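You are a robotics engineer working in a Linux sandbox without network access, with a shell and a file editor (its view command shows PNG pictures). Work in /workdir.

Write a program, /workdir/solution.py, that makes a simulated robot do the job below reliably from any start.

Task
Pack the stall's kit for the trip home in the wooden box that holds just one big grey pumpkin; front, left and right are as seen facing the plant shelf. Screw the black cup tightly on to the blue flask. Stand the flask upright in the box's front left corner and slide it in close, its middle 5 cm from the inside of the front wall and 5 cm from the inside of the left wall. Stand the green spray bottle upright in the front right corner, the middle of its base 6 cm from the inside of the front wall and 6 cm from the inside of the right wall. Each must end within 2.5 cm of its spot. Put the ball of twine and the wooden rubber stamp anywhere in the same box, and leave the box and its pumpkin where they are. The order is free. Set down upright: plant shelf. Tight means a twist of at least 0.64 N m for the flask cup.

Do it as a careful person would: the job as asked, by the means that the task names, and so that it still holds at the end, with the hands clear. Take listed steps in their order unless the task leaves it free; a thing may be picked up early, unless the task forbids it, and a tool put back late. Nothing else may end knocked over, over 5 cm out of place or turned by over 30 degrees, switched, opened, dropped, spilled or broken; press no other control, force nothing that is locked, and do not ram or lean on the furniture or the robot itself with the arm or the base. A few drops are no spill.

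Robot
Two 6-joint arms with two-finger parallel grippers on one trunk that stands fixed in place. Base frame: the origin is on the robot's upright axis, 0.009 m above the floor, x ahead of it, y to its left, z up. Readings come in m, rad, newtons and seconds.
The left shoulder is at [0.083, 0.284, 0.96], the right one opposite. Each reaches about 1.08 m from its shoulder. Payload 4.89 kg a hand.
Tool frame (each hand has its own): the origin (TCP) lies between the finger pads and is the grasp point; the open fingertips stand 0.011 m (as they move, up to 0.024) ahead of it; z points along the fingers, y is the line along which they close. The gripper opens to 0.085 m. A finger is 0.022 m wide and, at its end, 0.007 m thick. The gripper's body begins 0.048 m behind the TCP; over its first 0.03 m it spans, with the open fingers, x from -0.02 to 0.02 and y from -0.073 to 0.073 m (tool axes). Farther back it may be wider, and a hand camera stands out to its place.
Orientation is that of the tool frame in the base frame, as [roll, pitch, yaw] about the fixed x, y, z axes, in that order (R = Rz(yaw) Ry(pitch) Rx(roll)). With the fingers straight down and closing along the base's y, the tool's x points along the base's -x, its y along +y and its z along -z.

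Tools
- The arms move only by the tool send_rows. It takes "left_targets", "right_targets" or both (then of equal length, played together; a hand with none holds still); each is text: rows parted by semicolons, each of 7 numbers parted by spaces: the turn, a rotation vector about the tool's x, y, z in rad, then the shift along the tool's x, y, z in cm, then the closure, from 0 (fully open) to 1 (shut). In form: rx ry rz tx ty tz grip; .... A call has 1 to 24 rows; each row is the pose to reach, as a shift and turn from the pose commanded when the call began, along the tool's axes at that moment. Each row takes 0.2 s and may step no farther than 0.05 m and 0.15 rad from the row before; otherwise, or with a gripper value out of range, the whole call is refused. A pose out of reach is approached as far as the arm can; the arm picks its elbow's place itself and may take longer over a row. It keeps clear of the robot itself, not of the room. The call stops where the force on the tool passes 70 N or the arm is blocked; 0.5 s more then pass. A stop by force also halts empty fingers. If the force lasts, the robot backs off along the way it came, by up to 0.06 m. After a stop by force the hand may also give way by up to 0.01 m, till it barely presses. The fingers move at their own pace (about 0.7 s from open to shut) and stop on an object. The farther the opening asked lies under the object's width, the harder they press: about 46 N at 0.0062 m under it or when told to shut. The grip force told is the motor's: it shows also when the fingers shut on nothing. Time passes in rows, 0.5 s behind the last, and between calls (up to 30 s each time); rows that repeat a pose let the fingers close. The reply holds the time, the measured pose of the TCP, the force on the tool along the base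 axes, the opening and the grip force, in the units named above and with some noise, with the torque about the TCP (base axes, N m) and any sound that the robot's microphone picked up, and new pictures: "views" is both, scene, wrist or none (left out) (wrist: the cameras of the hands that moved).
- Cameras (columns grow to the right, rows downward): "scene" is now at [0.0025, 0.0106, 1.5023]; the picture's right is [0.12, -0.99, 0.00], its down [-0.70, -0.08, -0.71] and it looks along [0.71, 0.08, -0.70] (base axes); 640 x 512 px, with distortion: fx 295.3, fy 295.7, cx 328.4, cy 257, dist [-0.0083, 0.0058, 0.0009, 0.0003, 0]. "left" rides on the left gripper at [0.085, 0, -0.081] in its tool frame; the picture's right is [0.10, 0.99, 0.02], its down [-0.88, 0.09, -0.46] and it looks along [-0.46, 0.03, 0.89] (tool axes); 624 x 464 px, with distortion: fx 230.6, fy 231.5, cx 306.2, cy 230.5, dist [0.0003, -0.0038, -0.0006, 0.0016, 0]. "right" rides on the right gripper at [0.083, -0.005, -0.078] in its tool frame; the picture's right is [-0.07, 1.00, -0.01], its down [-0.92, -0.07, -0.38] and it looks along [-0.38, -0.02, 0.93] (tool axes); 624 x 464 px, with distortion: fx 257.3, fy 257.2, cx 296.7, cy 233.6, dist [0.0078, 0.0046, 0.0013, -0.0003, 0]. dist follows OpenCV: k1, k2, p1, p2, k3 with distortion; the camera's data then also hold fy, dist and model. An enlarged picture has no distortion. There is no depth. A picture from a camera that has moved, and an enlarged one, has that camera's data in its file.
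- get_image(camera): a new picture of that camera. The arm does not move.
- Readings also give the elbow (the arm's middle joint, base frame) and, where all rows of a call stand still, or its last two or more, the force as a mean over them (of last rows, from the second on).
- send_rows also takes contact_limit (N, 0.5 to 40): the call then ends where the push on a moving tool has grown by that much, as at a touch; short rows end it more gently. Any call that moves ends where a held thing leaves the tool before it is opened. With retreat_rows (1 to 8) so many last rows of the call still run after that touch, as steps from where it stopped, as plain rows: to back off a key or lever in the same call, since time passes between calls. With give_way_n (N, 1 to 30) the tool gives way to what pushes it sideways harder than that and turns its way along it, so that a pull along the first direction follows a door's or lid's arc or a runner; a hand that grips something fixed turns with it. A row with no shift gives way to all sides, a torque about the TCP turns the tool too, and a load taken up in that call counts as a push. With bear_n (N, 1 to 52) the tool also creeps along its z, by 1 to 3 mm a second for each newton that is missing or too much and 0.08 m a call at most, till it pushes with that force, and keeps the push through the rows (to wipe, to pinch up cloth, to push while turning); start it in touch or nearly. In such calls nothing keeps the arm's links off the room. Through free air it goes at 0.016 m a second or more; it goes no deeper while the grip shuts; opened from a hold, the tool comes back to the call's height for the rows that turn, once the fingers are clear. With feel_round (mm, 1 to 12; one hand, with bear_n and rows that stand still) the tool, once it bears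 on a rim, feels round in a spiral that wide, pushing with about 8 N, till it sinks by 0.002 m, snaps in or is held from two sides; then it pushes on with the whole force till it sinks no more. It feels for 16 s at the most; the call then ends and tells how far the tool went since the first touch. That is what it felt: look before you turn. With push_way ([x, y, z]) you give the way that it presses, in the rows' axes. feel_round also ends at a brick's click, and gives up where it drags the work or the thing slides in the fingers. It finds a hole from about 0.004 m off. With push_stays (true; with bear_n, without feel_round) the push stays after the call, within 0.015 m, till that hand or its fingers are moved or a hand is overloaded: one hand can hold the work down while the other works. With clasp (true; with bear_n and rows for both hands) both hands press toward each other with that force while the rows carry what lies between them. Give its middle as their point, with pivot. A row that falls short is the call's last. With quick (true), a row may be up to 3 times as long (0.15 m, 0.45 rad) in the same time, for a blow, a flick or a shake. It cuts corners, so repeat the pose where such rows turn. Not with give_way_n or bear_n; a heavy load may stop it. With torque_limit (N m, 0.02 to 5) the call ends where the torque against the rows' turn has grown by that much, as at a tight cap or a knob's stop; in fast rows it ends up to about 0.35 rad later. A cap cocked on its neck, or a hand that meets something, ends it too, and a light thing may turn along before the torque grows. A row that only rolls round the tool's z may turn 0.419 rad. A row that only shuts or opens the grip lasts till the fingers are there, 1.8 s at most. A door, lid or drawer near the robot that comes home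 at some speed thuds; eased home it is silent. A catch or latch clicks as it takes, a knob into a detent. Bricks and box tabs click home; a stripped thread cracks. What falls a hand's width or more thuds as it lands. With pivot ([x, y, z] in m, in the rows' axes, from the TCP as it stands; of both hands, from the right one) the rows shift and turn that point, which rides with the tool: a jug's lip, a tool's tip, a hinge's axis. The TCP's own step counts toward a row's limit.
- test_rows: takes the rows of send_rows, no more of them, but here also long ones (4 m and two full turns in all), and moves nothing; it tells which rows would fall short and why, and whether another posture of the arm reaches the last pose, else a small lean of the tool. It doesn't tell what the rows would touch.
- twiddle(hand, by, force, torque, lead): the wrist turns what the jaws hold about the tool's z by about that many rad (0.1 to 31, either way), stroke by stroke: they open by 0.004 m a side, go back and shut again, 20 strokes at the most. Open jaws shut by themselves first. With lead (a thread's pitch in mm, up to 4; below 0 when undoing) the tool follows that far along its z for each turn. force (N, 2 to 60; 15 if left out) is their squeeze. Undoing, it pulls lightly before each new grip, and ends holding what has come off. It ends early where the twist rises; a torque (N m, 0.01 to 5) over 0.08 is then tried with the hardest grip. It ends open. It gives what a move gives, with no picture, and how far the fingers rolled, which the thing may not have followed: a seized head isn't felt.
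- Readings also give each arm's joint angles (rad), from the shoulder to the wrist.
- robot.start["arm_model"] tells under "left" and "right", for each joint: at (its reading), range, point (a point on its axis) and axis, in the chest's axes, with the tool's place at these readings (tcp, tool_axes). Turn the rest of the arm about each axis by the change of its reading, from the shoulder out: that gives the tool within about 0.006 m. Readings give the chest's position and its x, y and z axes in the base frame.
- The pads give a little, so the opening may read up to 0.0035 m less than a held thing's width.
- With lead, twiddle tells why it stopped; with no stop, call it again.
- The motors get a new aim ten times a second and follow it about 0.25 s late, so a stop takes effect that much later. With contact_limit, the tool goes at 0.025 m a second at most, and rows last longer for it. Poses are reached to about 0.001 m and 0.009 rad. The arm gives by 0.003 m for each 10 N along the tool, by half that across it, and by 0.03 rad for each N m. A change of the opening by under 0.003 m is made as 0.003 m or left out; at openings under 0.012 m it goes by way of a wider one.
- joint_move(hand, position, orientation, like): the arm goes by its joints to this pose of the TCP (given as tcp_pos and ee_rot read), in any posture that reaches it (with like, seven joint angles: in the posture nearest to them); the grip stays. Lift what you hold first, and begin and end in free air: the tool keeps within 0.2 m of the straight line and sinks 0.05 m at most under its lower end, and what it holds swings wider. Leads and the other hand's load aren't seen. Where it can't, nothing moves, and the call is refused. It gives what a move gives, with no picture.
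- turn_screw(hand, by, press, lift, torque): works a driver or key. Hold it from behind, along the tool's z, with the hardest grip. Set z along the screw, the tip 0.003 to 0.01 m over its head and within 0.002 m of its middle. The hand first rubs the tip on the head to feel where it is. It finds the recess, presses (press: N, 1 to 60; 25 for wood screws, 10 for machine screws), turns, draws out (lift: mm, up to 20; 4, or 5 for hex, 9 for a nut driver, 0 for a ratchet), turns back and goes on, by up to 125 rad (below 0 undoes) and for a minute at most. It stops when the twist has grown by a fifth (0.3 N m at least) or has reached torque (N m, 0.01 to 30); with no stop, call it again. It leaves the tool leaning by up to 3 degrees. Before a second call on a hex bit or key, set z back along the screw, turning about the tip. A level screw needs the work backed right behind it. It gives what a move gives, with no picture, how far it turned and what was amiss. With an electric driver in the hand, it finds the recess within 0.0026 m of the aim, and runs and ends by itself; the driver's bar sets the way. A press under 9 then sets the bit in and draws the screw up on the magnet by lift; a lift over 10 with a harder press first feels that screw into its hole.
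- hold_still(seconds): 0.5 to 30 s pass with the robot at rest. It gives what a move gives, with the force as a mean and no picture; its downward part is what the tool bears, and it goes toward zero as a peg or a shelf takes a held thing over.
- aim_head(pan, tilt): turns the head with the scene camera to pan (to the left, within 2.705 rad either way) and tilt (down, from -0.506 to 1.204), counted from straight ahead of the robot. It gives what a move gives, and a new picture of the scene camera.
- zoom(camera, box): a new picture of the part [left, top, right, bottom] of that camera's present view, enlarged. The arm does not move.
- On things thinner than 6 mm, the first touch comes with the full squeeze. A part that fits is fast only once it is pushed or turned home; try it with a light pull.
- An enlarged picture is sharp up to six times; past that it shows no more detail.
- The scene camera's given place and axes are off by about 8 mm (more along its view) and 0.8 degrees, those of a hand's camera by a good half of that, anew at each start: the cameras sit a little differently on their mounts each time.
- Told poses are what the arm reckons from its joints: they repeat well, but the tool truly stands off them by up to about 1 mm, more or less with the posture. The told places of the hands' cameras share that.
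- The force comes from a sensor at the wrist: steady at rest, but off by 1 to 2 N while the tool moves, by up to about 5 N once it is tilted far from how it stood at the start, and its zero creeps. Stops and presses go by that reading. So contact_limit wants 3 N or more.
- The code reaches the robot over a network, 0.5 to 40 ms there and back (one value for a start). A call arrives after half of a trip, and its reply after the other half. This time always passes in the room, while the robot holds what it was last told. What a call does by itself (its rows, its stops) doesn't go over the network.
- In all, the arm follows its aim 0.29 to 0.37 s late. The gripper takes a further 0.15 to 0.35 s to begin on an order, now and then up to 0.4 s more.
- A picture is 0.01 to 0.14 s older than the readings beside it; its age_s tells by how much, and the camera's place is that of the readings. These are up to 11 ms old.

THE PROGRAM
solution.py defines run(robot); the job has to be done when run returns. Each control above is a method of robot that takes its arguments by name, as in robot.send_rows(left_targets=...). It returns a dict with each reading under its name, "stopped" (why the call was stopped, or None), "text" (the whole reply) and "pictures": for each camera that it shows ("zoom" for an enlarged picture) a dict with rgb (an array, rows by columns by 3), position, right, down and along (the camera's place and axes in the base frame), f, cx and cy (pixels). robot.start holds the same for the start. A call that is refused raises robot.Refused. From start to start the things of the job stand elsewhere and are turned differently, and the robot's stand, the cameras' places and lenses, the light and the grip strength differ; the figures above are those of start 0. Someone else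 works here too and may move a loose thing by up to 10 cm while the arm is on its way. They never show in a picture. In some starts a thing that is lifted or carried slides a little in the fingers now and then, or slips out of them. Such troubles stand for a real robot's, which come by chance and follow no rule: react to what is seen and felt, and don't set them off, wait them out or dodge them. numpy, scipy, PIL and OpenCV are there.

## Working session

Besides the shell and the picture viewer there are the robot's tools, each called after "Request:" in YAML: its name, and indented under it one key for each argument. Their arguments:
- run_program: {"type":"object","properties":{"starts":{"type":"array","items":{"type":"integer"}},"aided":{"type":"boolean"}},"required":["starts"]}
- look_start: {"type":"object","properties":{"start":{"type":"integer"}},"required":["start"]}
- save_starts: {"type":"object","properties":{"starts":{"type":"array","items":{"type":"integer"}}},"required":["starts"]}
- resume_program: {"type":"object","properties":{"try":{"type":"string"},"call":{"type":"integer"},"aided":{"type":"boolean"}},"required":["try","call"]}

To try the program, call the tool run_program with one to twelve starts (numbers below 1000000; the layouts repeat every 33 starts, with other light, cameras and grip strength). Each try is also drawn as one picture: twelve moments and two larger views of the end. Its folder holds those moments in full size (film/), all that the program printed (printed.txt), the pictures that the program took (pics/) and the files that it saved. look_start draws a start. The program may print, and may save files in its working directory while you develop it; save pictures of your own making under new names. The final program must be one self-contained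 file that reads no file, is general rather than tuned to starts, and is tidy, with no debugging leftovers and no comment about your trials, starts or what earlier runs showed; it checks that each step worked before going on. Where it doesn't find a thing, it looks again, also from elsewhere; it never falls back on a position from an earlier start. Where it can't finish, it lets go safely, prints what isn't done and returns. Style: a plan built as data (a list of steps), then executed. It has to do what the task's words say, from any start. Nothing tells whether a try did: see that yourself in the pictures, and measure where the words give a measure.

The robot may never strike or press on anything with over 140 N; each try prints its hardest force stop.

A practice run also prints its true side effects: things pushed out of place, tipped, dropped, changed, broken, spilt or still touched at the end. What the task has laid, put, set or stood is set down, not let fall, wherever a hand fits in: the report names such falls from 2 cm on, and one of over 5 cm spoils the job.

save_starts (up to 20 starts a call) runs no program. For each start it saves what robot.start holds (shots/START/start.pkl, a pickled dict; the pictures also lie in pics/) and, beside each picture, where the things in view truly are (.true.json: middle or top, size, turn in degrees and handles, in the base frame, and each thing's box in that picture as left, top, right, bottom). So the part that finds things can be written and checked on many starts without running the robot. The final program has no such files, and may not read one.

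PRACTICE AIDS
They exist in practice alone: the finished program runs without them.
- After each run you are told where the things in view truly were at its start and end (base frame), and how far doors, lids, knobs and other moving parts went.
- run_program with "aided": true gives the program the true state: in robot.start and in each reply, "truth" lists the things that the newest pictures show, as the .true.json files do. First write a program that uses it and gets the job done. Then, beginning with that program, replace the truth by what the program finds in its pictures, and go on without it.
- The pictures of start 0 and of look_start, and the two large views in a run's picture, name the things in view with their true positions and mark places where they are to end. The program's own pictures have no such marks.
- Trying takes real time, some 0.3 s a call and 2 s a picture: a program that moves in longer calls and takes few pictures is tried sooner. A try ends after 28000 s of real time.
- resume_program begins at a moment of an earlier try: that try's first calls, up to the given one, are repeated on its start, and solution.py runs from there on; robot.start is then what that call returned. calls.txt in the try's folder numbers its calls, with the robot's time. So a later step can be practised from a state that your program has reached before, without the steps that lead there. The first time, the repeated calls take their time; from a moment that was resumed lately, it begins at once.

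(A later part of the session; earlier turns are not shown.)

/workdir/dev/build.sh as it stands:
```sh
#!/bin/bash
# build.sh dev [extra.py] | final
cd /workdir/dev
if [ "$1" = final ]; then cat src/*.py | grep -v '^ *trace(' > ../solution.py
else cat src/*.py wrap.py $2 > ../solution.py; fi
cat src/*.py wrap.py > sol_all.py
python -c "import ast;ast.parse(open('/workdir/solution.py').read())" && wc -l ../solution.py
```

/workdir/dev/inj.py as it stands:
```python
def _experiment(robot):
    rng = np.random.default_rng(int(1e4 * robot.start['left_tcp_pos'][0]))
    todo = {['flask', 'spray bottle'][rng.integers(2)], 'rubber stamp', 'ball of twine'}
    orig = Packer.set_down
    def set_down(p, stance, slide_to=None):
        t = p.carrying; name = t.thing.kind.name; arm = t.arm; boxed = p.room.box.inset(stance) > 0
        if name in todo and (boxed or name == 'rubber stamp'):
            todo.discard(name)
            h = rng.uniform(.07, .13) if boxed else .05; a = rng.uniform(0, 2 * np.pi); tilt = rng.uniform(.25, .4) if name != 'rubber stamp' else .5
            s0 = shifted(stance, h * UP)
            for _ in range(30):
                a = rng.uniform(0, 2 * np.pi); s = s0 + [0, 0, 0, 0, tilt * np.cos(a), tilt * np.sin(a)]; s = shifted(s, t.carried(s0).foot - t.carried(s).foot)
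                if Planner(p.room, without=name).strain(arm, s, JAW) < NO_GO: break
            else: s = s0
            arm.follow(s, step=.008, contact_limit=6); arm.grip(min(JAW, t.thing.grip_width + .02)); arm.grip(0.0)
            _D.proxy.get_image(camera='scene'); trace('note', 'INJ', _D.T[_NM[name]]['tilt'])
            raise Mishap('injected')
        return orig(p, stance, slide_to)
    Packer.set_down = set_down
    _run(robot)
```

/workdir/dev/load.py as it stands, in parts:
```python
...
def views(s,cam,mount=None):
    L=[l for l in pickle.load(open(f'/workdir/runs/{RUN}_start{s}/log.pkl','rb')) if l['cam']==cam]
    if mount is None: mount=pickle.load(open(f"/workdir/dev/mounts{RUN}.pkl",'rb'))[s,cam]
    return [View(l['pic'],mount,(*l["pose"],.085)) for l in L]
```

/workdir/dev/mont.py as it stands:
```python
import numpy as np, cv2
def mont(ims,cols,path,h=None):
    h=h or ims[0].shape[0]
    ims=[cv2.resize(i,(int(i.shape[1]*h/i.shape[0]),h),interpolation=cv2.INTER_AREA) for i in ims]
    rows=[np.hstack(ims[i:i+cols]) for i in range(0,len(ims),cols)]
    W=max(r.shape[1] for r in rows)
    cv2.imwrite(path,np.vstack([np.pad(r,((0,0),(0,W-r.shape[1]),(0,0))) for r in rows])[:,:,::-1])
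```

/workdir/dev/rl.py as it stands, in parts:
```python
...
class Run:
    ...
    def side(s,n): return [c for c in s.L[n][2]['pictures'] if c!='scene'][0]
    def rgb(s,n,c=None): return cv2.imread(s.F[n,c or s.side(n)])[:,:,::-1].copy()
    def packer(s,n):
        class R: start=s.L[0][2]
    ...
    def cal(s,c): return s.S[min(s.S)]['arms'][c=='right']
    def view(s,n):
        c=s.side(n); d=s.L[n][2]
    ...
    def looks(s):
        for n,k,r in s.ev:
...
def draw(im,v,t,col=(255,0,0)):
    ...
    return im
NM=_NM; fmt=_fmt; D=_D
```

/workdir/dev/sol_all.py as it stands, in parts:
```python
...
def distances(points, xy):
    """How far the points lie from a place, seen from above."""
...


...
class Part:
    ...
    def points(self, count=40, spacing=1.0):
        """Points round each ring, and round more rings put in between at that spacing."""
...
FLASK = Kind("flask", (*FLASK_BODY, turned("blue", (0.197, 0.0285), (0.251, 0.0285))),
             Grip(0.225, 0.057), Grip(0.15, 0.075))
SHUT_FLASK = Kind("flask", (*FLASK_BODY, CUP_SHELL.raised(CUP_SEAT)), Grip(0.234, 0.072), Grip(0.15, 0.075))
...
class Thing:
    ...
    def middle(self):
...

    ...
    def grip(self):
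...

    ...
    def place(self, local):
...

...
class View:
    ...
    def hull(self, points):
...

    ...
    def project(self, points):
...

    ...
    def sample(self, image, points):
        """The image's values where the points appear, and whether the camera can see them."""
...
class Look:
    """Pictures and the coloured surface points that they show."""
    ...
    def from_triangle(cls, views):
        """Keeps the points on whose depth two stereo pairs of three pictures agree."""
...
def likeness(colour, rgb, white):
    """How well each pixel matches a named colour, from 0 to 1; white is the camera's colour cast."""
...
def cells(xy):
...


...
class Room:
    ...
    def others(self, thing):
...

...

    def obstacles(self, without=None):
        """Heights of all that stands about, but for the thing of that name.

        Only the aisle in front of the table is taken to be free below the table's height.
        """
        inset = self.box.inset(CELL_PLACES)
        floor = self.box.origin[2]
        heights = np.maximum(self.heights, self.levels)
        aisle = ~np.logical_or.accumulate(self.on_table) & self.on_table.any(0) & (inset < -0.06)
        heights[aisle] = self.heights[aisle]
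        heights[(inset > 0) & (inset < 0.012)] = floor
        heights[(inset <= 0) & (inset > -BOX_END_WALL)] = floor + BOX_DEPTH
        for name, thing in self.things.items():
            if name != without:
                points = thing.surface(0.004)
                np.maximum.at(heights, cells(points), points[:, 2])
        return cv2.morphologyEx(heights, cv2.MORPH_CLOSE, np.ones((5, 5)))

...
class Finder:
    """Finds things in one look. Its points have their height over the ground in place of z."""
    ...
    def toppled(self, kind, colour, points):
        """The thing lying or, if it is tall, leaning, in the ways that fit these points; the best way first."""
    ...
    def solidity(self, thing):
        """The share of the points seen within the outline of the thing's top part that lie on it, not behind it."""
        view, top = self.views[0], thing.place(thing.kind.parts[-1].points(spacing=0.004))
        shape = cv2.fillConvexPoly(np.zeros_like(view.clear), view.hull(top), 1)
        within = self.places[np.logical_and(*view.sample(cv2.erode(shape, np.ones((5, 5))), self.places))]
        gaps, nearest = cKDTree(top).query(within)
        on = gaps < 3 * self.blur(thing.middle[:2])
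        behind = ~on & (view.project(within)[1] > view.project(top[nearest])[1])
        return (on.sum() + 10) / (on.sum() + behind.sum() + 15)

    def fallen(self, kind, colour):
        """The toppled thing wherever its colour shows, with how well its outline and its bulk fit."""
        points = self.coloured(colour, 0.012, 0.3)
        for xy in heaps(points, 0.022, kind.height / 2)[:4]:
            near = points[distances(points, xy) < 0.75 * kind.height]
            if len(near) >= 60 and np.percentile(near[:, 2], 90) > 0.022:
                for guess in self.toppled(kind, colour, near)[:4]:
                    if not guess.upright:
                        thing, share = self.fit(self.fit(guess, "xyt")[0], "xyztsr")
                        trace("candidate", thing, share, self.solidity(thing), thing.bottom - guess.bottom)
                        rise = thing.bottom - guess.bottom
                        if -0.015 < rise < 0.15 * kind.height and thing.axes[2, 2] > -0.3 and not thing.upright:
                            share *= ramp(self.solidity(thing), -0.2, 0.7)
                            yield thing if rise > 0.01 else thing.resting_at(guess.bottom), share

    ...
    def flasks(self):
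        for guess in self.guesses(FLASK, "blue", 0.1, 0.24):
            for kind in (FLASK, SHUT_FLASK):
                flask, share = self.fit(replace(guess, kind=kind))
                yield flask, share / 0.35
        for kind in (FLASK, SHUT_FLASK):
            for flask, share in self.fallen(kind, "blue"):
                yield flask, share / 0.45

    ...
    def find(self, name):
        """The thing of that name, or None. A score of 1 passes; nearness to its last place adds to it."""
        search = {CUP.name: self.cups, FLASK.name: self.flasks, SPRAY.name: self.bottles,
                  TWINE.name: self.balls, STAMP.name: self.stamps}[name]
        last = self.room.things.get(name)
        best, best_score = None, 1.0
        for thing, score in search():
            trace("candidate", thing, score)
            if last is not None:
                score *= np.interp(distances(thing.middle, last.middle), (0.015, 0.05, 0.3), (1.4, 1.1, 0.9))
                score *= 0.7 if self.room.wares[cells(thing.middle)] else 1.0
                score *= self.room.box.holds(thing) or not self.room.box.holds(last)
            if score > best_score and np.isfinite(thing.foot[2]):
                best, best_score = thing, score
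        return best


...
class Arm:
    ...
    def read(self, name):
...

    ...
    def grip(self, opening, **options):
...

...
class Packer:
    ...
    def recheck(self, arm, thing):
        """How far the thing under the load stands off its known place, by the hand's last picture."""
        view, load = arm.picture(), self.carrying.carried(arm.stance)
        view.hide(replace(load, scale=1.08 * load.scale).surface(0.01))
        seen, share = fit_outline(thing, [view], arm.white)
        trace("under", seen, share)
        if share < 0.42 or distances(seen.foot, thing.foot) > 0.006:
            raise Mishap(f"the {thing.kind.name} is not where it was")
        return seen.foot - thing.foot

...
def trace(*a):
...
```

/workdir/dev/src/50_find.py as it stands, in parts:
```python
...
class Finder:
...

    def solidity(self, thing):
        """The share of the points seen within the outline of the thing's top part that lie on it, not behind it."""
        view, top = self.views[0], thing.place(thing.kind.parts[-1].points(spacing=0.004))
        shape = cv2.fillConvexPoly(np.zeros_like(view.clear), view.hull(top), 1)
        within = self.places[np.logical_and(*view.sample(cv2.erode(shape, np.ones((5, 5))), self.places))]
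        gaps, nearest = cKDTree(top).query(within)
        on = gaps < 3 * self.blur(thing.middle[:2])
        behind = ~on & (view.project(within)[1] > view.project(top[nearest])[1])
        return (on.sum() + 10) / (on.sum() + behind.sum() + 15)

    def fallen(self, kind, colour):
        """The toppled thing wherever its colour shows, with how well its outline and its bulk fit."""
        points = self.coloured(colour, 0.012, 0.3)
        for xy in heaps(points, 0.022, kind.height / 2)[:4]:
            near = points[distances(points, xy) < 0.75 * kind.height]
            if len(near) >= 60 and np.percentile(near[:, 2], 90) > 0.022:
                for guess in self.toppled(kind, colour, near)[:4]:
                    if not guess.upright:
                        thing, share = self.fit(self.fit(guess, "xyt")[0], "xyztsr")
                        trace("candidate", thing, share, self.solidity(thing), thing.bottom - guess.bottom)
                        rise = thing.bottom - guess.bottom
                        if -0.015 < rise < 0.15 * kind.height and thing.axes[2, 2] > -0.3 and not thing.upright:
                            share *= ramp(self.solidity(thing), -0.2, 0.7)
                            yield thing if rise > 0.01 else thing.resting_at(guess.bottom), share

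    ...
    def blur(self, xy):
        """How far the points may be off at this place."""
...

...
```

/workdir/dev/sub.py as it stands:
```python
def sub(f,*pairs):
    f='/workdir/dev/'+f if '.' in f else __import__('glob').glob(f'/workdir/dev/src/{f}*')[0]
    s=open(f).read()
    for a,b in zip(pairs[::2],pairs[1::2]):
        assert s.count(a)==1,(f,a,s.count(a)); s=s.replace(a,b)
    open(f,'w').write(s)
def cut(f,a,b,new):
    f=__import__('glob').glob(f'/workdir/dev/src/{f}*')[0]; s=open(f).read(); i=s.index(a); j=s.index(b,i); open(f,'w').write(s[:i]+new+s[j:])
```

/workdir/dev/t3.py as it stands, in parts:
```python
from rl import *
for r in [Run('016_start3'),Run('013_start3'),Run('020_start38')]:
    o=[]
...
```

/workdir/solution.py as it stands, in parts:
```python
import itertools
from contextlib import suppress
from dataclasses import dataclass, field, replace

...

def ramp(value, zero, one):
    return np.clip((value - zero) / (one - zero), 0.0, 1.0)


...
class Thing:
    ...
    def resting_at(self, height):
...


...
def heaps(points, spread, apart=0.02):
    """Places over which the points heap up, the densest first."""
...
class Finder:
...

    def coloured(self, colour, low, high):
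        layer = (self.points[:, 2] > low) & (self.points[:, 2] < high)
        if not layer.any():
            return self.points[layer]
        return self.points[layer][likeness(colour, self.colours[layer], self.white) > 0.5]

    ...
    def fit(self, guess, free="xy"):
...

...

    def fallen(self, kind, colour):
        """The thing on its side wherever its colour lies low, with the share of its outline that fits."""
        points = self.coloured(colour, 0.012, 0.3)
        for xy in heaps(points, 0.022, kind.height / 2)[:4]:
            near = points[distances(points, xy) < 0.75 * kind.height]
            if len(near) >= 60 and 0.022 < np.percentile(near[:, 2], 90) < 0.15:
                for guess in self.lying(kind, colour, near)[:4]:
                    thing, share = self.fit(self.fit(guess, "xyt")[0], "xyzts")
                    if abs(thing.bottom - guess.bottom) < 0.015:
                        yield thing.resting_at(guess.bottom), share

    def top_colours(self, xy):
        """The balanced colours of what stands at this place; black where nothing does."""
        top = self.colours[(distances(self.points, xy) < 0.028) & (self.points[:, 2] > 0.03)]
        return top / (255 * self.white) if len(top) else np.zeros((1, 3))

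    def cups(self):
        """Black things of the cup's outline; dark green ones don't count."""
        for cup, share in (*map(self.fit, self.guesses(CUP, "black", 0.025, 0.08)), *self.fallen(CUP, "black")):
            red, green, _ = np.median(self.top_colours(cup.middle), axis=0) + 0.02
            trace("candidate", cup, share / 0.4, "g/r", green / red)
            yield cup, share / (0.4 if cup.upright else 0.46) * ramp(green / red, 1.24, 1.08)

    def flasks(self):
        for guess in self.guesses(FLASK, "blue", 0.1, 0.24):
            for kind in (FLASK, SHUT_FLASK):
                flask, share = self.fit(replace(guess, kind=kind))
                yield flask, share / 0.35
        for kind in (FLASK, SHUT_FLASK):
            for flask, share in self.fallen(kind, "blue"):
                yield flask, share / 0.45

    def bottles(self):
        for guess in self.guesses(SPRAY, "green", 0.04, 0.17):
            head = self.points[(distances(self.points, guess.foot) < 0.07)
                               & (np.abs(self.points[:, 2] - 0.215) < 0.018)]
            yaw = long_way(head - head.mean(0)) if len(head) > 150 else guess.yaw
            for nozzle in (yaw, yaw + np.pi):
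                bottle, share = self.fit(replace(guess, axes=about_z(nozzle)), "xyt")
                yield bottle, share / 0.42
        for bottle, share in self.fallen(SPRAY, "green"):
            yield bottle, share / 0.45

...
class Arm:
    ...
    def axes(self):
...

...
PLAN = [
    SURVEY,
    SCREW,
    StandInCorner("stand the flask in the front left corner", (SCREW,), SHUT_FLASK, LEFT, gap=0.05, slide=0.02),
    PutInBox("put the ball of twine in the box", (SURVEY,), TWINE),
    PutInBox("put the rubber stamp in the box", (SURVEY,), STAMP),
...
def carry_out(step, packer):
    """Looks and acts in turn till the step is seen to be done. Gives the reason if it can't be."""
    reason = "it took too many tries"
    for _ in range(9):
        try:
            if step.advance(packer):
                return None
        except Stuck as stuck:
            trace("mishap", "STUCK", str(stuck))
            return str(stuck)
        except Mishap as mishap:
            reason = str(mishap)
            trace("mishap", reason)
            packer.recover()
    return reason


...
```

```bash
cd /workdir/dev; python fp.py stamp 0.7 019_start29 019_start27 019_start36 && python fp.py cup 0.9 019_start31 019_start36 && python -c "
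import cv2,numpy as np; cv2.imwrite('/tmp/a.png',np.vstack([cv2.imread(f'/tmp/fp_{k}.png') for k in('stamp','cup')]))"
```

```text
8
5
```

View /tmp/a.png

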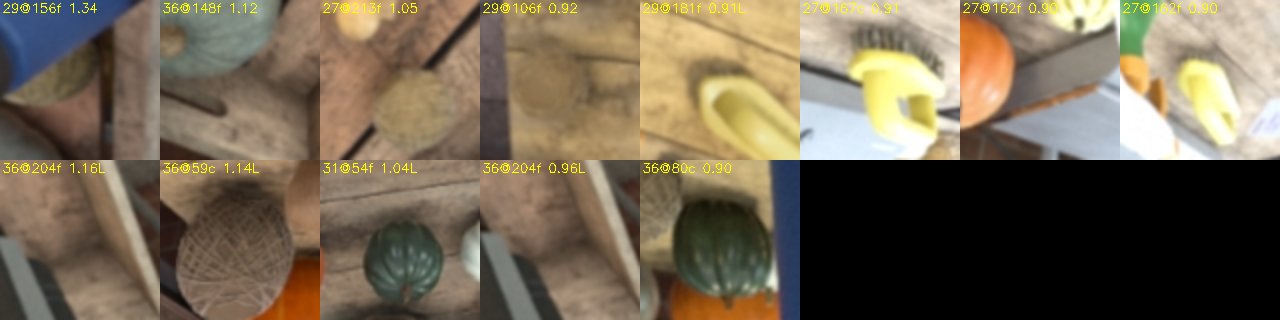

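```bash
cd /workdir/dev; python - <<'E'
from sub import *
sub('50','''                score *= 0.7 if self.room.wares[cells(thing.middle)] else 1.0
''','''                score *= 0.7 if self.room.taken_by_another(thing) else 1.0
''')
sub('40','''    def obstacles(self''','''    def taken_by_another(self, thing):
        """Whether something else is known to stand at the thing's place."""
        return self.wares[cells(thing.middle)] or any(distances(other.middle, thing.middle) < 0.03
                                                      for other in self.others(thing))

    def obstacles(self''')
sub('inj.py',"todo = {['flask', 'spray bottle'][rng.integers(2)], 'rubber stamp', 'ball of twine'}","todo = {['flask', 'spray bottle', 'spray bottle'][rng.integers(3)], 'rubber stamp'}","else .5","else 1.0","rng.uniform(.25, .4)","rng.uniform(.3, .45)","; arm.grip(0.0)","; arm.grip(0.0)")
E
./build.sh dev inj.py
```

```text
1957 ../solution.py
```

Request:
run_program:
  starts: [35,37,38,43,45,49]
  aided: true

```text
start 35: the program ran to its end; ended at 753 s after 282 calls; force stops 0; side effects: stamp was dropped, not set down; rubber stamp was let fall 6 cm into its place; picture: runs/021_start35/film.png
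truly, at the start (base frame, m): flask cup middle [0.535, 0.187, 0.794], turned -97.0 degrees; vacuum flask middle [0.645, 0.051, 0.887], turned -152.0 degrees; left wooden box top [0.846, -0.369, 0.73], turned -97.0 degrees; plant mister middle [0.646, 0.221, 0.873], turned -97.0 degrees; twine ball middle [0.757, 0.161, 0.797], turned 67.0 degrees; left wooden box middle [0.848, -0.369, 0.788], turned -97.0 degrees; rubber stamp middle [0.757, 0.063, 0.8], turned -112.0 degrees; plant mister trigger middle [0.649, 0.252, 0.941], turned to -0.0 degrees (shut 0.0, open 20.0)
truly, at the end (base frame, m): flask cup middle [0.675, -0.241, 0.962], turned -98.0 degrees; vacuum flask middle [0.675, -0.241, 0.856], turned -153.0 degrees; plant mister middle [0.664, -0.433, 0.842], turned -105.0 degrees; twine ball middle [0.785, -0.331, 0.766], turned 64.0 degrees; left wooden box middle [0.848, -0.369, 0.788], turned -97.0 degrees; rubber stamp middle [0.891, -0.286, 0.769], turned -25.0 degrees; small pumpkin middle [0.6, -0.656, 0.826], turned -162.0 degrees; small pumpkin middle [0.589, -0.76, 0.836], turned 119.0 degrees; white acorn squash middle [0.665, -0.723, 0.852], turned -109.0 degrees; plant mister trigger middle [0.672, -0.403, 0.91], turned to -0.0 degrees (shut 0.0, open 20.0); onion squash middle [0.704, -0.637, 0.851], turned -73.0 degrees
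truly, parts that move: plant mister trigger turns from 0 (shut) to 20 (open) degrees: -0 at the start, -0 to -0 on the way, -0 at the end; shop scale tare button slides from 0 (shut) to 2 (open) mm: -0 at the start, -0 to -0 on the way, -0 at the end

start 37: the program ran to its end; ended at 674 s after 259 calls; force stops 0; side effects: stamp was dropped, not set down; rubber stamp was let fall 6 cm into its place; picture: runs/021_start37/film.png
truly, at the start (base frame, m): flask cup middle [0.502, 0.293, 0.787], turned -84.0 degrees; vacuum flask middle [0.602, 0.258, 0.881], turned -82.0 degrees; left wooden box top [0.93, -0.179, 0.723], turned -84.0 degrees; plant mister middle [0.465, 0.463, 0.867], turned -84.0 degrees; twine ball middle [0.596, 0.425, 0.789], turned -64.0 degrees; left wooden box middle [0.932, -0.178, 0.781], turned -84.0 degrees; rubber stamp middle [0.505, 0.208, 0.793], turned -173.0 degrees; plant mister trigger middle [0.461, 0.493, 0.935], turned to -0.0 degrees (shut 0.0, open 20.0); vegetable brush middle [0.675, 0.698, 0.796], turned -89.0 degrees
truly, at the end (base frame, m): flask cup middle [0.728, -0.094, 0.955], turned -99.0 degrees; vacuum flask middle [0.728, -0.094, 0.85], turned -98.0 degrees; left wooden box top [0.924, -0.182, 0.723], turned -85.0 degrees; plant mister middle [0.766, -0.288, 0.836], turned -90.0 degrees; twine ball middle [0.872, -0.124, 0.758], turned -65.0 degrees; left wooden box middle [0.926, -0.181, 0.781], turned -85.0 degrees; rubber stamp middle [0.889, -0.243, 0.762], turned -161.0 degrees
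truly, parts that move: plant mister trigger turns from 0 (shut) to 20 (open) degrees: -0 at the start, -0 to -0 on the way, -0 at the end; shop scale tare button slides from 0 (shut) to 2 (open) mm: -0 at the start, -0 to -0 on the way, -0 at the end

start 38: the program ran to its end; ended at 1262 s after 531 calls; force stops 0; side effects: flask tipped; picture: runs/021_start38/film.png
truly, at the start (base frame, m): flask cup middle [0.549, 0.27, 0.802], turned -86.0 degrees; vacuum flask middle [0.681, 0.126, 0.895], turned 152.0 degrees; left wooden box top [0.956, -0.221, 0.738], turned -86.0 degrees; plant mister middle [0.739, 0.473, 0.881], turned -86.0 degrees; twine ball middle [0.731, 0.355, 0.805], turned 17.0 degrees; left wooden box middle [0.958, -0.22, 0.796], turned -86.0 degrees; rubber stamp middle [0.69, 0.253, 0.808], turned -25.0 degrees; plant mister trigger middle [0.737, 0.504, 0.949], turned to -0.0 degrees (shut 0.0, open 20.0)
truly, at the end (base frame, m): flask cup middle [0.575, 0.23, 0.802], turned 132.0 degrees; vacuum flask middle [0.575, 0.23, 0.907], turned -104.0 degrees; left wooden box top [0.956, -0.221, 0.738], turned -86.0 degrees; plant mister middle [0.786, -0.32, 0.85], turned -105.0 degrees; twine ball middle [0.924, -0.163, 0.774], turned 15.0 degrees; left wooden box middle [0.958, -0.22, 0.796], turned -86.0 degrees; rubber stamp middle [0.864, -0.314, 0.753], turned -14.0 degrees
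truly, parts that move: plant mister trigger turns from 0 (shut) to 20 (open) degrees: -0 at the start, -0 to -0 on the way, -0 at the end; shop scale tare button slides from 0 (shut) to 2 (open) mm: -0 at the start, -0 to -0 on the way, -0 at the end
Not done: stand the flask in the front left corner (the flask is not in the right hand).

start 43: the program ran to its end; ended at 792 s after 303 calls; force stops 0; side effects: stamp was dropped, not set down; rubber stamp was let fall 8 cm into its place; picture: runs/021_start43/film.png
truly, at the start (base frame, m): flask cup middle [0.554, 0.291, 0.795], turned -90.0 degrees; vacuum flask middle [0.687, 0.263, 0.889], turned 97.0 degrees; left wooden box top [0.932, -0.222, 0.731], turned -90.0 degrees; plant mister middle [0.73, 0.498, 0.875], turned -90.0 degrees; twine ball middle [0.783, 0.28, 0.796], turned 6.0 degrees; left wooden box middle [0.934, -0.222, 0.789], turned -90.0 degrees; rubber stamp middle [0.629, 0.127, 0.801], turned -128.0 degrees; plant mister trigger middle [0.73, 0.529, 0.943], turned to -0.0 degrees (shut 0.0, open 20.0)
truly, at the end (base frame, m): flask cup middle [0.743, -0.116, 0.963], turned -38.0 degrees; vacuum flask middle [0.743, -0.116, 0.858], turned 149.0 degrees; left wooden box top [0.931, -0.222, 0.731], turned -90.0 degrees; plant mister middle [0.755, -0.313, 0.844], turned -90.0 degrees; twine ball middle [0.904, -0.131, 0.765], turned 36.0 degrees; left wooden box middle [0.934, -0.222, 0.789], turned -90.0 degrees; rubber stamp middle [0.884, -0.253, 0.77], turned -131.0 degrees
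truly, parts that move: plant mister trigger turns from 0 (shut) to 20 (open) degrees: -0 at the start, -0 to -0 on the way, -0 at the end; shop scale tare button slides from 0 (shut) to 2 (open) mm: -0 at the start, -0 to -0 on the way, -0 at the end

start 45: the program ran to its end; ended at 1408 s after 505 calls; force stops 0; side effects: flask tipped; flask was dropped, not set down; stamp was dropped, not set down; rubber stamp was let fall 10 cm into its place; picture: runs/021_start45/film.png
truly, at the start (base frame, m): flask cup middle [0.549, 0.371, 0.794], turned -85.0 degrees; vacuum flask middle [0.565, 0.237, 0.887], turned -18.0 degrees; left wooden box top [0.969, -0.109, 0.73], turned -85.0 degrees; plant mister middle [0.561, 0.473, 0.873], turned -85.0 degrees; twine ball middle [0.686, 0.255, 0.797], turned 22.0 degrees; left wooden box middle [0.971, -0.108, 0.788], turned -85.0 degrees; rubber stamp middle [0.778, 0.421, 0.8], turned -44.0 degrees; plant mister trigger middle [0.559, 0.503, 0.941], turned to -0.0 degrees (shut 0.0, open 20.0)
truly, at the end (base frame, m): flask cup middle [0.585, 0.21, 0.037], turned 14.0 degrees; vacuum flask middle [0.612, 0.107, 0.038], turned 15.0 degrees; left wooden box top [0.968, -0.109, 0.73], turned -85.0 degrees; plant mister middle [0.797, -0.213, 0.842], turned -90.0 degrees; twine ball middle [0.926, -0.175, 0.766], turned -13.0 degrees; left wooden box middle [0.971, -0.108, 0.788], turned -85.0 degrees; rubber stamp middle [0.884, -0.008, 0.745], turned 2.0 degrees
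truly, parts that move: plant mister trigger turns from 0 (shut) to 20 (open) degrees: -0 at the start, -0 to -0 on the way, -0 at the end; shop scale tare button slides from 0 (shut) to 2 (open) mm: -0 at the start, -0 to -0 on the way, -0 at the end; print key slides from 0 (shut) to 4 (open) mm: -0 at the start, -0 to -0 on the way, -0 at the end; lid of the ink pad turns from 0 (shut) to 180 (open) degrees: 180 at the start, 180 to 180 on the way, 180 at the end; power switch of the label printer slides from 0 (shut) to 16 (open) mm: 0 at the start, 0 to 0 on the way, 0 at the end; lid of the label printer turns from 0 (shut) to 105 (open) degrees: -0 at the start, -0 to -0 on the way, -0 at the end
Not done: stand the flask in the front left corner (the flask was not found).
Not done: put the rubber stamp in the box (there is no room for the hand with the rubber stamp).

start 49: the program ran to its end; ended at 690 s after 260 calls; force stops 0; side effects: none; picture: runs/021_start49/film.png
truly, at the start (base frame, m): flask cup middle [0.559, 0.271, 0.791], turned -91.0 degrees; vacuum flask middle [0.563, 0.151, 0.884], turned -60.0 degrees; left wooden box top [0.926, -0.25, 0.726], turned -91.0 degrees; plant mister middle [0.471, 0.262, 0.87], turned -91.0 degrees; twine ball middle [0.686, 0.228, 0.79], turned -134.0 degrees; left wooden box middle [0.929, -0.249, 0.784], turned -91.0 degrees; rubber stamp middle [0.749, 0.348, 0.796], turned -127.0 degrees; plant mister trigger middle [0.472, 0.293, 0.938], turned to -0.0 degrees (shut 0.0, open 20.0)
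truly, at the end (base frame, m): flask cup middle [0.74, -0.141, 0.959], turned -83.0 degrees; vacuum flask middle [0.74, -0.141, 0.853], turned -60.0 degrees; left wooden box top [0.926, -0.25, 0.726], turned -91.0 degrees; plant mister middle [0.747, -0.335, 0.839], turned -90.0 degrees; twine ball middle [0.9, -0.188, 0.759], turned -134.0 degrees; left wooden box middle [0.929, -0.249, 0.784], turned -91.0 degrees; rubber stamp middle [0.817, -0.297, 0.742], turned -120.0 degrees
truly, parts that move: plant mister trigger turns from 0 (shut) to 20 (open) degrees: -0 at the start, -0 to -0 on the way, -0 at the end; shop scale tare button slides from 0 (shut) to 2 (open) mm: -0 at the start, -0 to -0 on the way, -0 at the end
```

```bash
cd /workdir/dev; rm -rf /tmp/src_bak5; cp -r src /tmp/src_bak5; python summ.py 021 | grep -v '^ *$\|END calls' | sed 's/NOTfound/NF/g; s/the //g; s/MISHAP/M/; s/is not where it was/NW/; s/|54 l:cup.* g[0-9]* //; s/!! .*thud.*//; s/rubber //g' | tr -s ' \n' ' ' | sed 's/==/\n==/g' | cut -c1-800
```

```text
== 021_start35 flask [5.7 1.3] spray [7.1 2. ] |105 r:flask c0.0 l0 dz1 |129 r:twine c2.4 l-15 dz4 |154 r:stamp c0.8 l0 INJ 0 M[169] injected |175 r:stamp c1.1 l0 dz1 |198 r:bottle c0.4 l15 M[213] injected |223 r:bottle c16.7 l-16 err[-1.3 -8. ] dz-7 slid[20 26 29 27 27 27] |244 r:bottle c0.4 l15 dz2 
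== 021_start37 flask [ 2.4 -0.3] spray [12.7 -4.3] |106 r:flask c0.3 l15 dz1 |131 r:twine c2.9 l30 dz3 |156 r:stamp c0.7 l0 INJ 0 M[172] injected |178 r:stamp c0.8 l0 dz-0 |201 r:bottle c1.8 l30 INJ 5 M[216] injected |222 r:bottle c0.2 l0 dz3 
== 021_start38 flask [-158.6 371.5] spray [1.1 1. ] |105 r:flask c0.3 l15 INJ 90 M[120] injected |130 r:flask c10.1 l-24 err[-27.4 38.1] dz57 slid[27 59 67 68 68] tilt179 |150 r:flask c0.3 l15 M[158] flask is not in right hand |164 r:flask c0.3 l15 M[172] flask is not in right hand |178 r:flask c0.3 l15 M[186] flask is not in right hand |192 r:flask c0.3 l15 M[200] flask is not in right hand |206 r:flask c0.3 l15 M[214] flask is not in right hand |220 r:flask c0.3 l15 M[228] flask is not in right hand |234 r:flask c0.3 l15 M[242] flask is not in right hand |248 l:twine c4.9 l0 NOTclose[255] M[255] ball of twine NW |259 l:twine c4.4 l0 dz2 |278 r:twine c1.2 l15 dz2 |303 r:stamp c2.6 l-30 M[320] injected |326 r:stamp c5.3 l-15 err[4. 0.8] dz1 tilt89 |350 l:bottle c1.6 l0 err[-1.5 2.5] dz2 |3
== 021_start43 flask [2. 1.] spray [ 4. -3.5] |106 r:flask c1.1 l30 M[121] injected |131 r:flask c11.4 l-16 dz-1 slid[15 21 26 26 25 26] tilt3 |152 r:flask c0.6 l15 dz3 |176 r:twine c3.0 l30 dz6 |199 r:stamp c0.5 l0 INJ 0 M[215] injected |221 r:stamp c0.5 l0 dz-0 |245 l:bottle c0.9 l0 dz2 |264 r:bottle c0.4 l15 dz5 
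== 021_start45 flask [-145.8 141.2] spray [-0.1 -1.2] |106 r:flask c0.3 l15 M[121] injected M[131] STUCK there is no room for hand with flask |135 r:twine c2.0 l-15 dz6 M[160] STUCK there is no room for hand with stamp |164 l:bottle c1.0 l0 dz2 |183 r:bottle c0.4 l15 dz10 slid[0 4 4 5 4] |209 l:flask c29.4 l-24 err[-41.8 -11.2] M[216] flask has moved |221 l:flask c14.1 l-24 err[-46.2 -13.1] dz61 slid[11 51 77 77] tilt178 M[235] flask did not come to rest where it should !! [285] None ['right hand out of reach, approached as far as arm can: row 10 (row 10: arm would meet other arm; short by 0.006 m and 0.035 rad)'] NF[290] NF[294] NF[299] NF[305] NF[309] NF[314] NF[319] NF[324] NF[328] NF[332] NF[336] NF[340] M[340] STUCK flask was not found |349 l:stamp c5.1 l-15 INJ 89 M[363] injected M[3
== 021_start49 flask [2.1 0.7] spray [ 2.6 -0.6] |105 r:flask c0.0 l0 M[119] injected |125 r:flask c0.0 l0 dz1 |150 r:twine c1.6 l15 dz4 |173 l:stamp c1.0 l0 INJ 89 M[190] injected !! [192] stopped in row 5 (left hand): arm was blocked (upper arm on something outside); commanded pose is now measured one ['left hand out of reach, approached as far as arm can: row |196 r:stamp c4.5 l0 err[-4.5 0.2] dz2 tilt89 |222 r:bottle c0.1 l0 dz4 
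```

```bash
cd /workdir/dev; cat > t1.py <<'E'
from rl import *
np.set_printoptions(precision=2,suppress=True,linewidth=220)
ims=[]
CASES=[('021_start38',n) for n in (126,130,135)]+[('021_start45',n) for n in (131,209,221)]+[('020_start38',n) for n in (130,135)]
C=[]; sol_all.trace=lambda *a:C.append(a); name='flask'
for nm,n in CASES:
    r=Run(nm); n=min([m for m,k,_ in r.looks()],key=lambda m:abs(m-n)); p=r.packer(n-1); V=[r.view(k) for k in (n-2,n-1,n)]; F=Finder(p.room,Look.from_triangle(V),r.cal(r.side(n))[1]); C.clear(); t0=time.time()
    t=F.find(name); im=V[0].rgb.copy(); T=r.TT[n][NM[name]]; e=lambda t:round(1e3*distances(t.middle,np.array(T['centre'])))
    print(nm,n,T['tilt'],t and e(t),' '.join(f'| {"S" if a[1].kind is SHUT_FLASK else "O"} {a[2]:.2f} {a[3]:.2f} dz{1e3*a[4]:.0f} e{e(a[1])}' for a in sorted([a for a in C if len(a)==5],key=lambda a:-a[2])[:6]))
    if t: draw(im,V[0],t,(255,255,0))
    ims.append(cv2.resize(im,None,fx=.5,fy=.5,interpolation=cv2.INTER_AREA)[:,:,::-1])
cv2.imwrite('/tmp/a.png',np.vstack([np.hstack(ims[k:k+4]) for k in (0,4)]))
E
python t1.py
```

```text
021_start38 126 90 47 | S 0.71 0.57 dz-9 e50 | O 0.67 1.00 dz2 e14 | O 0.67 0.79 dz-1 e47 | O 0.57 0.99 dz-4 e13 | S 0.53 1.00 dz1 e7 | S 0.53 1.00 dz1 e7
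021_start38 130 90 43 | O 0.71 0.99 dz0 e1 | S 0.71 0.29 dz-15 e48 | S 0.70 0.27 dz-15 e48 | O 0.60 0.68 dz-4 e43 | S 0.59 0.97 dz3 e11 | S 0.59 0.97 dz3 e11
021_start38 135 90 47 | O 0.89 0.74 dz-1 e47 | O 0.84 0.93 dz-1 e1 | O 0.84 0.93 dz-1 e0 | S 0.80 0.64 dz-0 e55 | S 0.68 0.78 dz1 e8 | O 0.58 0.44 dz-6 e12
021_start45 131 90 9 | S 0.75 0.87 dz-6 e49 | S 0.75 0.86 dz-5 e50 | S 0.70 0.99 dz7 e9 | O 0.68 0.99 dz3 e50 | O 0.67 0.99 dz2 e56 | O 0.50 0.99 dz-4 e56
021_start45 209 90 17 | S 0.73 0.96 dz-7 e49 | O 0.73 0.99 dz9 e17 | S 0.73 0.97 dz-8 e49 | O 0.71 0.99 dz4 e15 | S 0.70 0.99 dz9 e10 | O 0.55 0.81 dz-34 e20
021_start45 221 90 46 | S 0.70 0.47 dz-9 e50 | S 0.69 0.47 dz-8 e51 | S 0.68 0.48 dz-8 e51 | O 0.65 1.00 dz5 e3 | O 0.65 1.00 dz6 e4 | O 0.65 1.00 dz6 e4
020_start38 130 90 51 | S 0.67 0.24 dz-15 e48 | S 0.66 0.29 dz-11 e48 | S 0.58 0.93 dz2 e11 | S 0.58 0.94 dz-0 e11 | O 0.51 0.99 dz0 e51 | O 0.50 0.99 dz1 e51
020_start38 135 90 1 | O 0.87 0.94 dz-0 e1 | O 0.87 0.40 dz-1 e46 | O 0.85 0.40 dz-0 e46 | S 0.70 0.83 dz1 e8 | S 0.70 0.02 dz6 e58 | O 0.56 0.88 dz-5 e12
```

View /tmp/a.png

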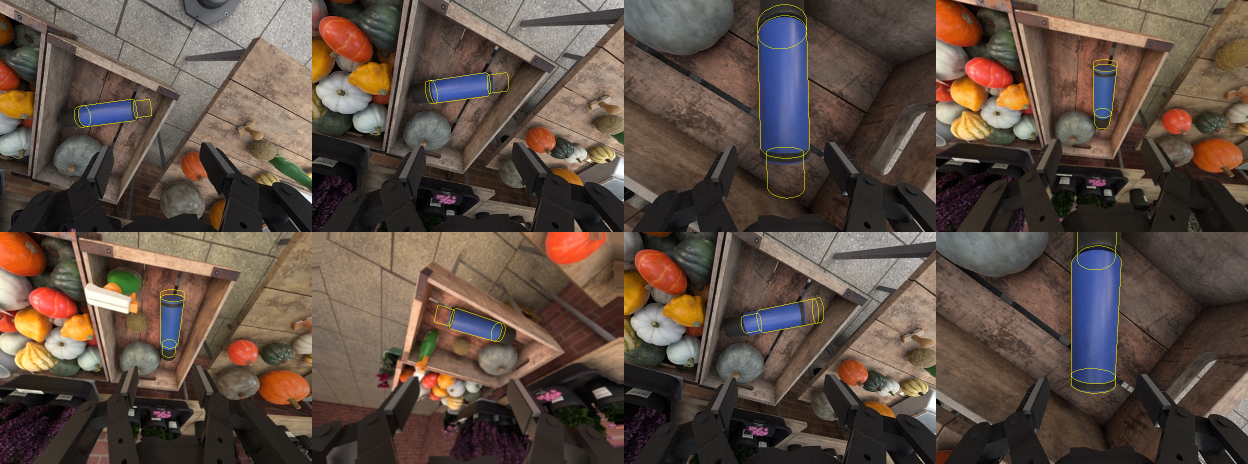

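```bash
cd /workdir/dev; python - <<'E'
from sub import *
cut('50','    def solidity(self','    def fallen(self','''    def top_shown(self, thing):
        """How well depth and colour within the outline of the thing's top part show that it is there."""
        view, part = self.views[0], thing.kind.parts[-1]
        top = thing.place(part.points(spacing=0.004))
        shape = cv2.erode(cv2.fillConvexPoly(np.zeros_like(view.clear), view.hull(top), 1), np.ones((5, 5)))
        within = self.places[np.logical_and(*view.sample(shape, self.places))]
        gaps, nearest = cKDTree(top).query(within)
        on = gaps < 3 * self.blur(thing.middle[:2])
        behind = ~on & (view.project(within)[1] > view.project(top[nearest])[1])
        match = likeness(part.colour, view.rgb, self.white)[(shape > 0) & (view.clear > 0)]
        trace("candidate", thing, 0.0, (on.sum() + 10) / (on.sum() + behind.sum() + 15), match.mean(), 0)
        return (on.sum() + 10) / (on.sum() + behind.sum() + 15) * (match.sum() + 10) / (match.size + 20)

''')
s=open('src/50_find.py').read().replace('self.solidity(','self.top_shown('); open('src/50_find.py','w').write(s)
sub('t1.py','''{a[3]:.2f} dz{1e3*a[4]:.0f} e''','''{F.top_shown(a[1]) and C[-1][3]:.2f}x{C[-1][4]:.2f} y{np.degrees(a[1].yaw):.0f} e''')
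E
python t1.py 2>/dev/null
```

```text
021_start38 126 90 14 | S 0.71 0.57x0.57 y128 e50 | O 0.67 1.00x0.50 y-55 e14 | O 0.67 0.79x0.17 y126 e47 | O 0.57 0.99x0.25 y-53 e13 | S 0.53 1.00x0.57 y-54 e7 | S 0.53 1.00x0.57 y-54 e7
021_start38 130 90 51 | O 0.71 0.99x0.19 y-54 e1 | S 0.71 0.29x0.59 y129 e48 | S 0.70 0.27x0.59 y129 e48 | O 0.60 0.68x0.16 y127 e43 | S 0.59 0.97x0.98 y-56 e11 | S 0.59 0.97x0.98 y-56 e11
021_start38 135 90 55 | O 0.89 0.74x0.25 y126 e47 | O 0.84 0.93x0.56 y-54 e1 | O 0.84 0.93x0.56 y-54 e0 | S 0.80 0.64x0.71 y126 e55 | S 0.68 0.78x0.51 y-54 e8 | O 0.58 0.44x1.00 y126 e12
021_start45 131 90 9 | S 0.75 0.87x0.30 y-166 e49 | S 0.75 0.86x0.30 y-166 e50 | S 0.70 0.99x0.48 y14 e9 | O 0.68 0.99x0.26 y-166 e50 | O 0.67 0.99x0.16 y-166 e56 | O 0.50 0.99x1.00 y14 e56
021_start45 209 90 15 | S 0.73 0.96x0.26 y-166 e49 | O 0.73 0.99x0.63 y14 e17 | S 0.73 0.97x0.26 y-166 e49 | O 0.71 0.99x0.68 y14 e15 | S 0.70 0.99x0.48 y14 e10 | O 0.55 0.81x0.90 y-166 e20
021_start45 221 90 5 | S 0.70 0.47x0.21 y-171 e50 | S 0.69 0.47x0.21 y-170 e51 | S 0.68 0.48x0.21 y-171 e51 | O 0.65 1.00x0.25 y15 e3 | O 0.65 1.00x0.25 y15 e4 | O 0.65 1.00x0.24 y15 e4
020_start38 130 90 51 | S 0.67 0.24x0.53 y133 e48 | S 0.66 0.29x0.53 y132 e48 | S 0.58 0.93x0.98 y-53 e11 | S 0.58 0.94x0.98 y-53 e11 | O 0.51 0.99x1.00 y-50 e51 | O 0.50 0.99x1.00 y-50 e51
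020_start38 135 90 1 | O 0.87 0.94x0.52 y-51 e1 | O 0.87 0.40x0.29 y129 e46 | O 0.85 0.40x0.29 y129 e46 | S 0.70 0.83x0.57 y-51 e8 | S 0.70 0.02x0.81 y129 e58 | O 0.56 0.88x1.00 y129 e12
```

```bash
cd /workdir/dev; python - <<'E'
from sub import *
sub('50','''        shape = cv2.erode(cv2.fillConvexPoly(np.zeros_like(view.clear), view.hull(top), 1), np.ones((5, 5)))
''','''        shape = cv2.fillConvexPoly(np.zeros_like(view.clear), view.hull(top), 1)
        for lower in thing.kind.parts[:-1]:
            cv2.fillConvexPoly(shape, view.hull(thing.place(lower.points())), 0)
        shape = cv2.erode(shape, np.ones((3, 3)))
''','''        for kind in (FLASK, SHUT_FLASK):
            for flask, share in self.fallen(kind, "blue"):
''','''        if last := self.room.things.get(FLASK.name):
            for flask, share in self.fallen(last.kind, "blue"):
''','-0.2, 0.7)','0.0, 0.7)')
sub('t1.py',"p=r.packer(n-1); V","p=r.packer(n-1); p.room.things[name]=replace(p.room.things[name],kind=KIND[name]); V","for nm,n in CASES:","CASES=[(*c,'flask') for c in CASES+[('020_start35',130),('020_start35',309),('014_start3',48),('014_start3',67),('021_start43',131),('021_start43',136)]]+[(*c,'spray bottle') for c in [('020_start37',n) for n in (444,453,457,466)]+[('013_start3',n) for n in (20,51,130)]+[('016_start3',13),('021_start35',223),('021_start35',228)]]\nfor nm,n,name in CASES:","[:6]","[:4]")
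E
python t1.py 2>/dev/null
```

```text
021_start38 126 90 7 | S 0.71 0.44x0.55 y128 e50 | S 0.53 1.00x0.86 y-54 e7 | S 0.53 1.00x0.86 y-54 e7 | S 0.49 0.99x1.00 y-55 e19
021_start38 130 90 11 | S 0.71 0.30x0.60 y129 e48 | S 0.70 0.28x0.60 y129 e48 | S 0.59 0.91x1.00 y-56 e11 | S 0.59 0.91x1.00 y-56 e11
021_start38 135 90 8 | S 0.80 0.51x0.75 y126 e55 | S 0.68 0.99x0.99 y-54 e8 | S 0.45 0.59x0.94 y-54 e14 | S 0.45 0.62x0.97 y-53 e14
021_start45 131 90 9 | S 0.75 0.81x0.31 y-166 e49 | S 0.75 0.80x0.31 y-166 e50 | S 0.70 0.99x0.93 y14 e9 | S 0.41 0.20x0.67 y13 e18
021_start45 209 90 10 | S 0.73 0.93x0.25 y-166 e49 | S 0.73 0.95x0.25 y-166 e49 | S 0.70 0.99x0.91 y14 e10 | S 0.44 0.20x0.54 y12 e15
021_start45 221 90 5 | S 0.70 0.33x0.16 y-171 e50 | S 0.69 0.33x0.16 y-170 e51 | S 0.68 0.34x0.16 y-171 e51 | S 0.60 0.99x0.99 y13 e5
020_start38 130 90 11 | S 0.67 0.24x0.55 y133 e48 | S 0.66 0.29x0.55 y132 e48 | S 0.58 0.86x1.00 y-53 e11 | S 0.58 0.87x1.00 y-53 e11
020_start38 135 90 8 | S 0.70 0.99x0.99 y-51 e8 | S 0.70 0.00x0.85 y129 e58 | S 0.42 0.26x0.27 y129 e20 | S 0.38 0.62x0.17 y-49 e75
020_start35 130 59 6 | S 0.72 0.97x0.98 y-106 e6 | S 0.58 0.99x0.96 y-108 e5 | S 0.57 0.99x0.96 y-108 e5 | S 0.37 0.98x0.99 y77 e84
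020_start35 309 59 4 | S 0.70 0.99x0.93 y-107 e4 | S 0.69 0.99x0.92 y-107 e4 | S 0.52 0.79x0.87 y75 e65 | S 0.16 0.98x0.73 y-109 e34
014_start3 48 29 1 | S 0.98 0.67x0.90 y87 e1 | S 0.98 0.67x0.90 y87 e1
014_start3 67 29 1 | S 1.00 0.98x0.92 y87 e1 | S 1.00 0.98x0.92 y87 e1 | S 0.99 0.98x0.92 y87 e1
021_start43 131 90 10 | S 0.67 0.29x0.72 y135 e48 | S 0.63 0.29x0.72 y135 e48 | S 0.63 0.35x0.71 y134 e48 | S 0.59 0.99x1.00 y-51 e10
021_start43 136 90 9 | S 0.74 0.88x0.79 y130 e53 | S 0.70 0.98x1.00 y-50 e9 | S 0.60 0.83x1.00 y-50 e39 | S 0.16 0.67x0.59 y42 e76
020_start37 444 86 8 | O 0.71 0.99x0.84 y-25 e8 | O 0.70 0.99x0.85 y-24 e8 | O 0.58 0.98x0.61 y-21 e2 | O 0.58 0.98x0.60 y-21 e2
020_start37 453 86 8 | O 0.64 0.99x0.65 y-22 e8 | O 0.50 0.14x0.26 y-26 e13 | O 0.44 0.23x0.40 y-25 e10 | O 0.19 0.67xnan y152 e82
020_start37 457 86 6 | O 0.75 0.99x0.89 y-22 e6 | O 0.67 0.99x0.89 y-23 e6 | O 0.63 0.99x0.74 y-22 e6 | O 0.50 0.86x0.54 y-22 e9
020_start37 466 86 8 | O 0.66 0.99x0.65 y-22 e9 | O 0.66 1.00x0.80 y-23 e8 | O 0.52 0.17x0.25 y-25 e14 | O 0.47 0.80x0.50 y-22 e12
013_start3 20 95 9 | O 0.76 0.98x0.97 y45 e9 | O 0.56 0.99x0.76 y42 e5 | O 0.31 0.28x0.13 y-116 e96 | O 0.28 0.04x1.00 y-164 e90
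013_start3 51 95 9 | O 0.83 0.99x0.83 y45 e9 | O 0.61 0.61x0.71 y43 e11 | O 0.23 0.94x0.01 y166 e33 | O 0.20 0.99x0.02 y164 e31
013_start3 130 95 9 | O 0.89 0.99x0.95 y29 e9 | O 0.89 0.99x0.95 y29 e9 | O 0.76 0.99x0.75 y28 e9 | O 0.75 0.99x0.75 y28 e9
016_start3 13 95 9 | O 0.90 0.99x0.95 y45 e9 | O 0.89 0.99x0.95 y45 e9 | O 0.78 0.99x0.78 y44 e9 | O 0.78 0.99x0.78 y44 e9
021_start35 223 95 8 | O 0.74 0.99x0.58 y3 e8 | O 0.53 0.95x0.46 y8 e17 | O 0.36 0.99x0.20 y-155 e99 | O 0.33 0.01x0.27 y-146 e98
021_start35 228 95 8 | O 0.83 0.99x0.57 y4 e8 | O 0.83 0.99x0.57 y4 e8 | O 0.74 0.98x0.52 y4 e8 | O 0.39 0.67xnan y-154 e72
```

```bash
cd /workdir/dev; python - <<'E'
from sub import *
cut('50','    def fallen(self','    def top_colours','''    def fallen(self, kind, colour):
        """The toppled thing wherever its colour shows, with how well its outline and its top fit."""
        points = self.coloured(colour, 0.012, 0.3)
        for xy in heaps(points, 0.022, kind.height / 2)[:4]:
            near = points[distances(points, xy) < 0.75 * kind.height]
            if len(near) < 60 or np.percentile(near[:, 2], 90) < 0.022:
                continue
            for guess in [way for way in self.toppled(kind, colour, near)[:4] if not way.upright]:
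                thing, share = self.fit(self.fit(guess, "xyt")[0], "xyztsr")
                rise = thing.bottom - guess.bottom
                if -0.015 < rise < 0.15 * kind.height and thing.axes[2, 2] > -0.3 and not thing.upright:
                    yield thing if rise > 0.01 else thing.resting_at(guess.bottom), share * self.top_shown(thing)

''')
sub('50','''        trace("candidate", thing, 0.0, (on.sum() + 10) / (on.sum() + behind.sum() + 15), match.mean(), 0)
''','','''            trace("candidate", cup, share / 0.4, "g/r", green / red)
''','','yield flask, share / 0.45','yield flask, share / 0.4','yield bottle, share / 0.45','yield bottle, share / 0.36','(0.4 if cup.upright else 0.46)','(0.4 if cup.upright else 0.44)',
'''    def flasks(self):
''','''    def flasks(self):
        """Blue things of the flask's outline, with or without the cup on."""
''','''    def bottles(self):
''','''    def bottles(self):
        """Green things of the spray bottle's outline, with the nozzle either way."""
''','''    def coloured(self, colour, low, high):
''','''    def coloured(self, colour, low, high):
        """The points of that colour between two heights."""
''')
sub('10','import itertools\n','''"""Packs the stall's kit into the wooden box that holds one big grey pumpkin.

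The hand cameras map table and box by stereo, and the things are found by fitting their shapes to the pictures.
PLAN, near the end of the file, lists the steps. Each step looks, makes one move and looks again till it is done.
"""
import itertools
''','dataclass, field, replace','dataclass, replace','''def ramp(value, zero, one):
''','''def ramp(value, zero, one):
    """Goes from 0 to 1 as the value goes from zero to one, and stays there beyond them."""
''')
sub('90','''        except Mishap as mishap:
            reason = str(mishap)
''','''        except (Mishap, ValueError, cv2.error) as mishap:  # the last two: a look too poor to be worked out
            reason = str(mishap)
            print(f"Setback while trying to {step.what}: {reason}.")
''')
E
./build.sh final; python -m pyflakes ../solution.py; awk 'length>120{print FILENAME": "FNR": "$0}' src/*.py; python - <<'E'
import re,ast
s=open('/workdir/solution.py').read()
for n in ast.walk(ast.parse(s)):
    names=[n.name] if isinstance(n,(ast.FunctionDef,ast.ClassDef)) else [n.id] if isinstance(n,ast.Name) and isinstance(n.ctx,ast.Store) else [a.asname or a.name for a in n.names] if isinstance(n,(ast.Import,ast.ImportFrom)) else []
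    for m in names:
        if len(re.findall(r'\b'+m+r'\b',s))<2: print('unused',m)
print([l for l in s.split('\n') if '#' in l and '---' not in l])
E
```

```text
1854 ../solution.py
src/50_find.py: 57:         return replace(thing, foot=thing.foot + change[:3], axes=turn.as_matrix() @ thing.axes @ about_z(20 * change[5]))
src/70_plan.py: 73:             window = tuple(map(slice, *np.clip([middle - 22, middle + 23], 0, np.array(self.field.shape) - 1).astype(int)))
src/80_skills.py: 274:         for radius, angle in [(0.0, 0.0), *((0.0016, 1.05 * k) for k in range(6)), *((0.003, 0.7 * k) for k in range(9))]:
src/90_steps.py: 49:                 and set_aside(packer, packer.locate(other.kind), lambda spots: NO_GO * (distances(spots, place) < 0.19))):
["# A stance is six numbers: the TCP's place, the hand's heading, its lean toward that heading and its bank about it.", '    # looking', '    # carrying', '    # screwing', "# A step's advance() looks, then either tells that the step is done or makes the next move toward it.", '        except (Mishap, ValueError, cv2.error) as mishap:  # the last two: a look too poor to be worked out']
python3.13: No module named pyflakes
```

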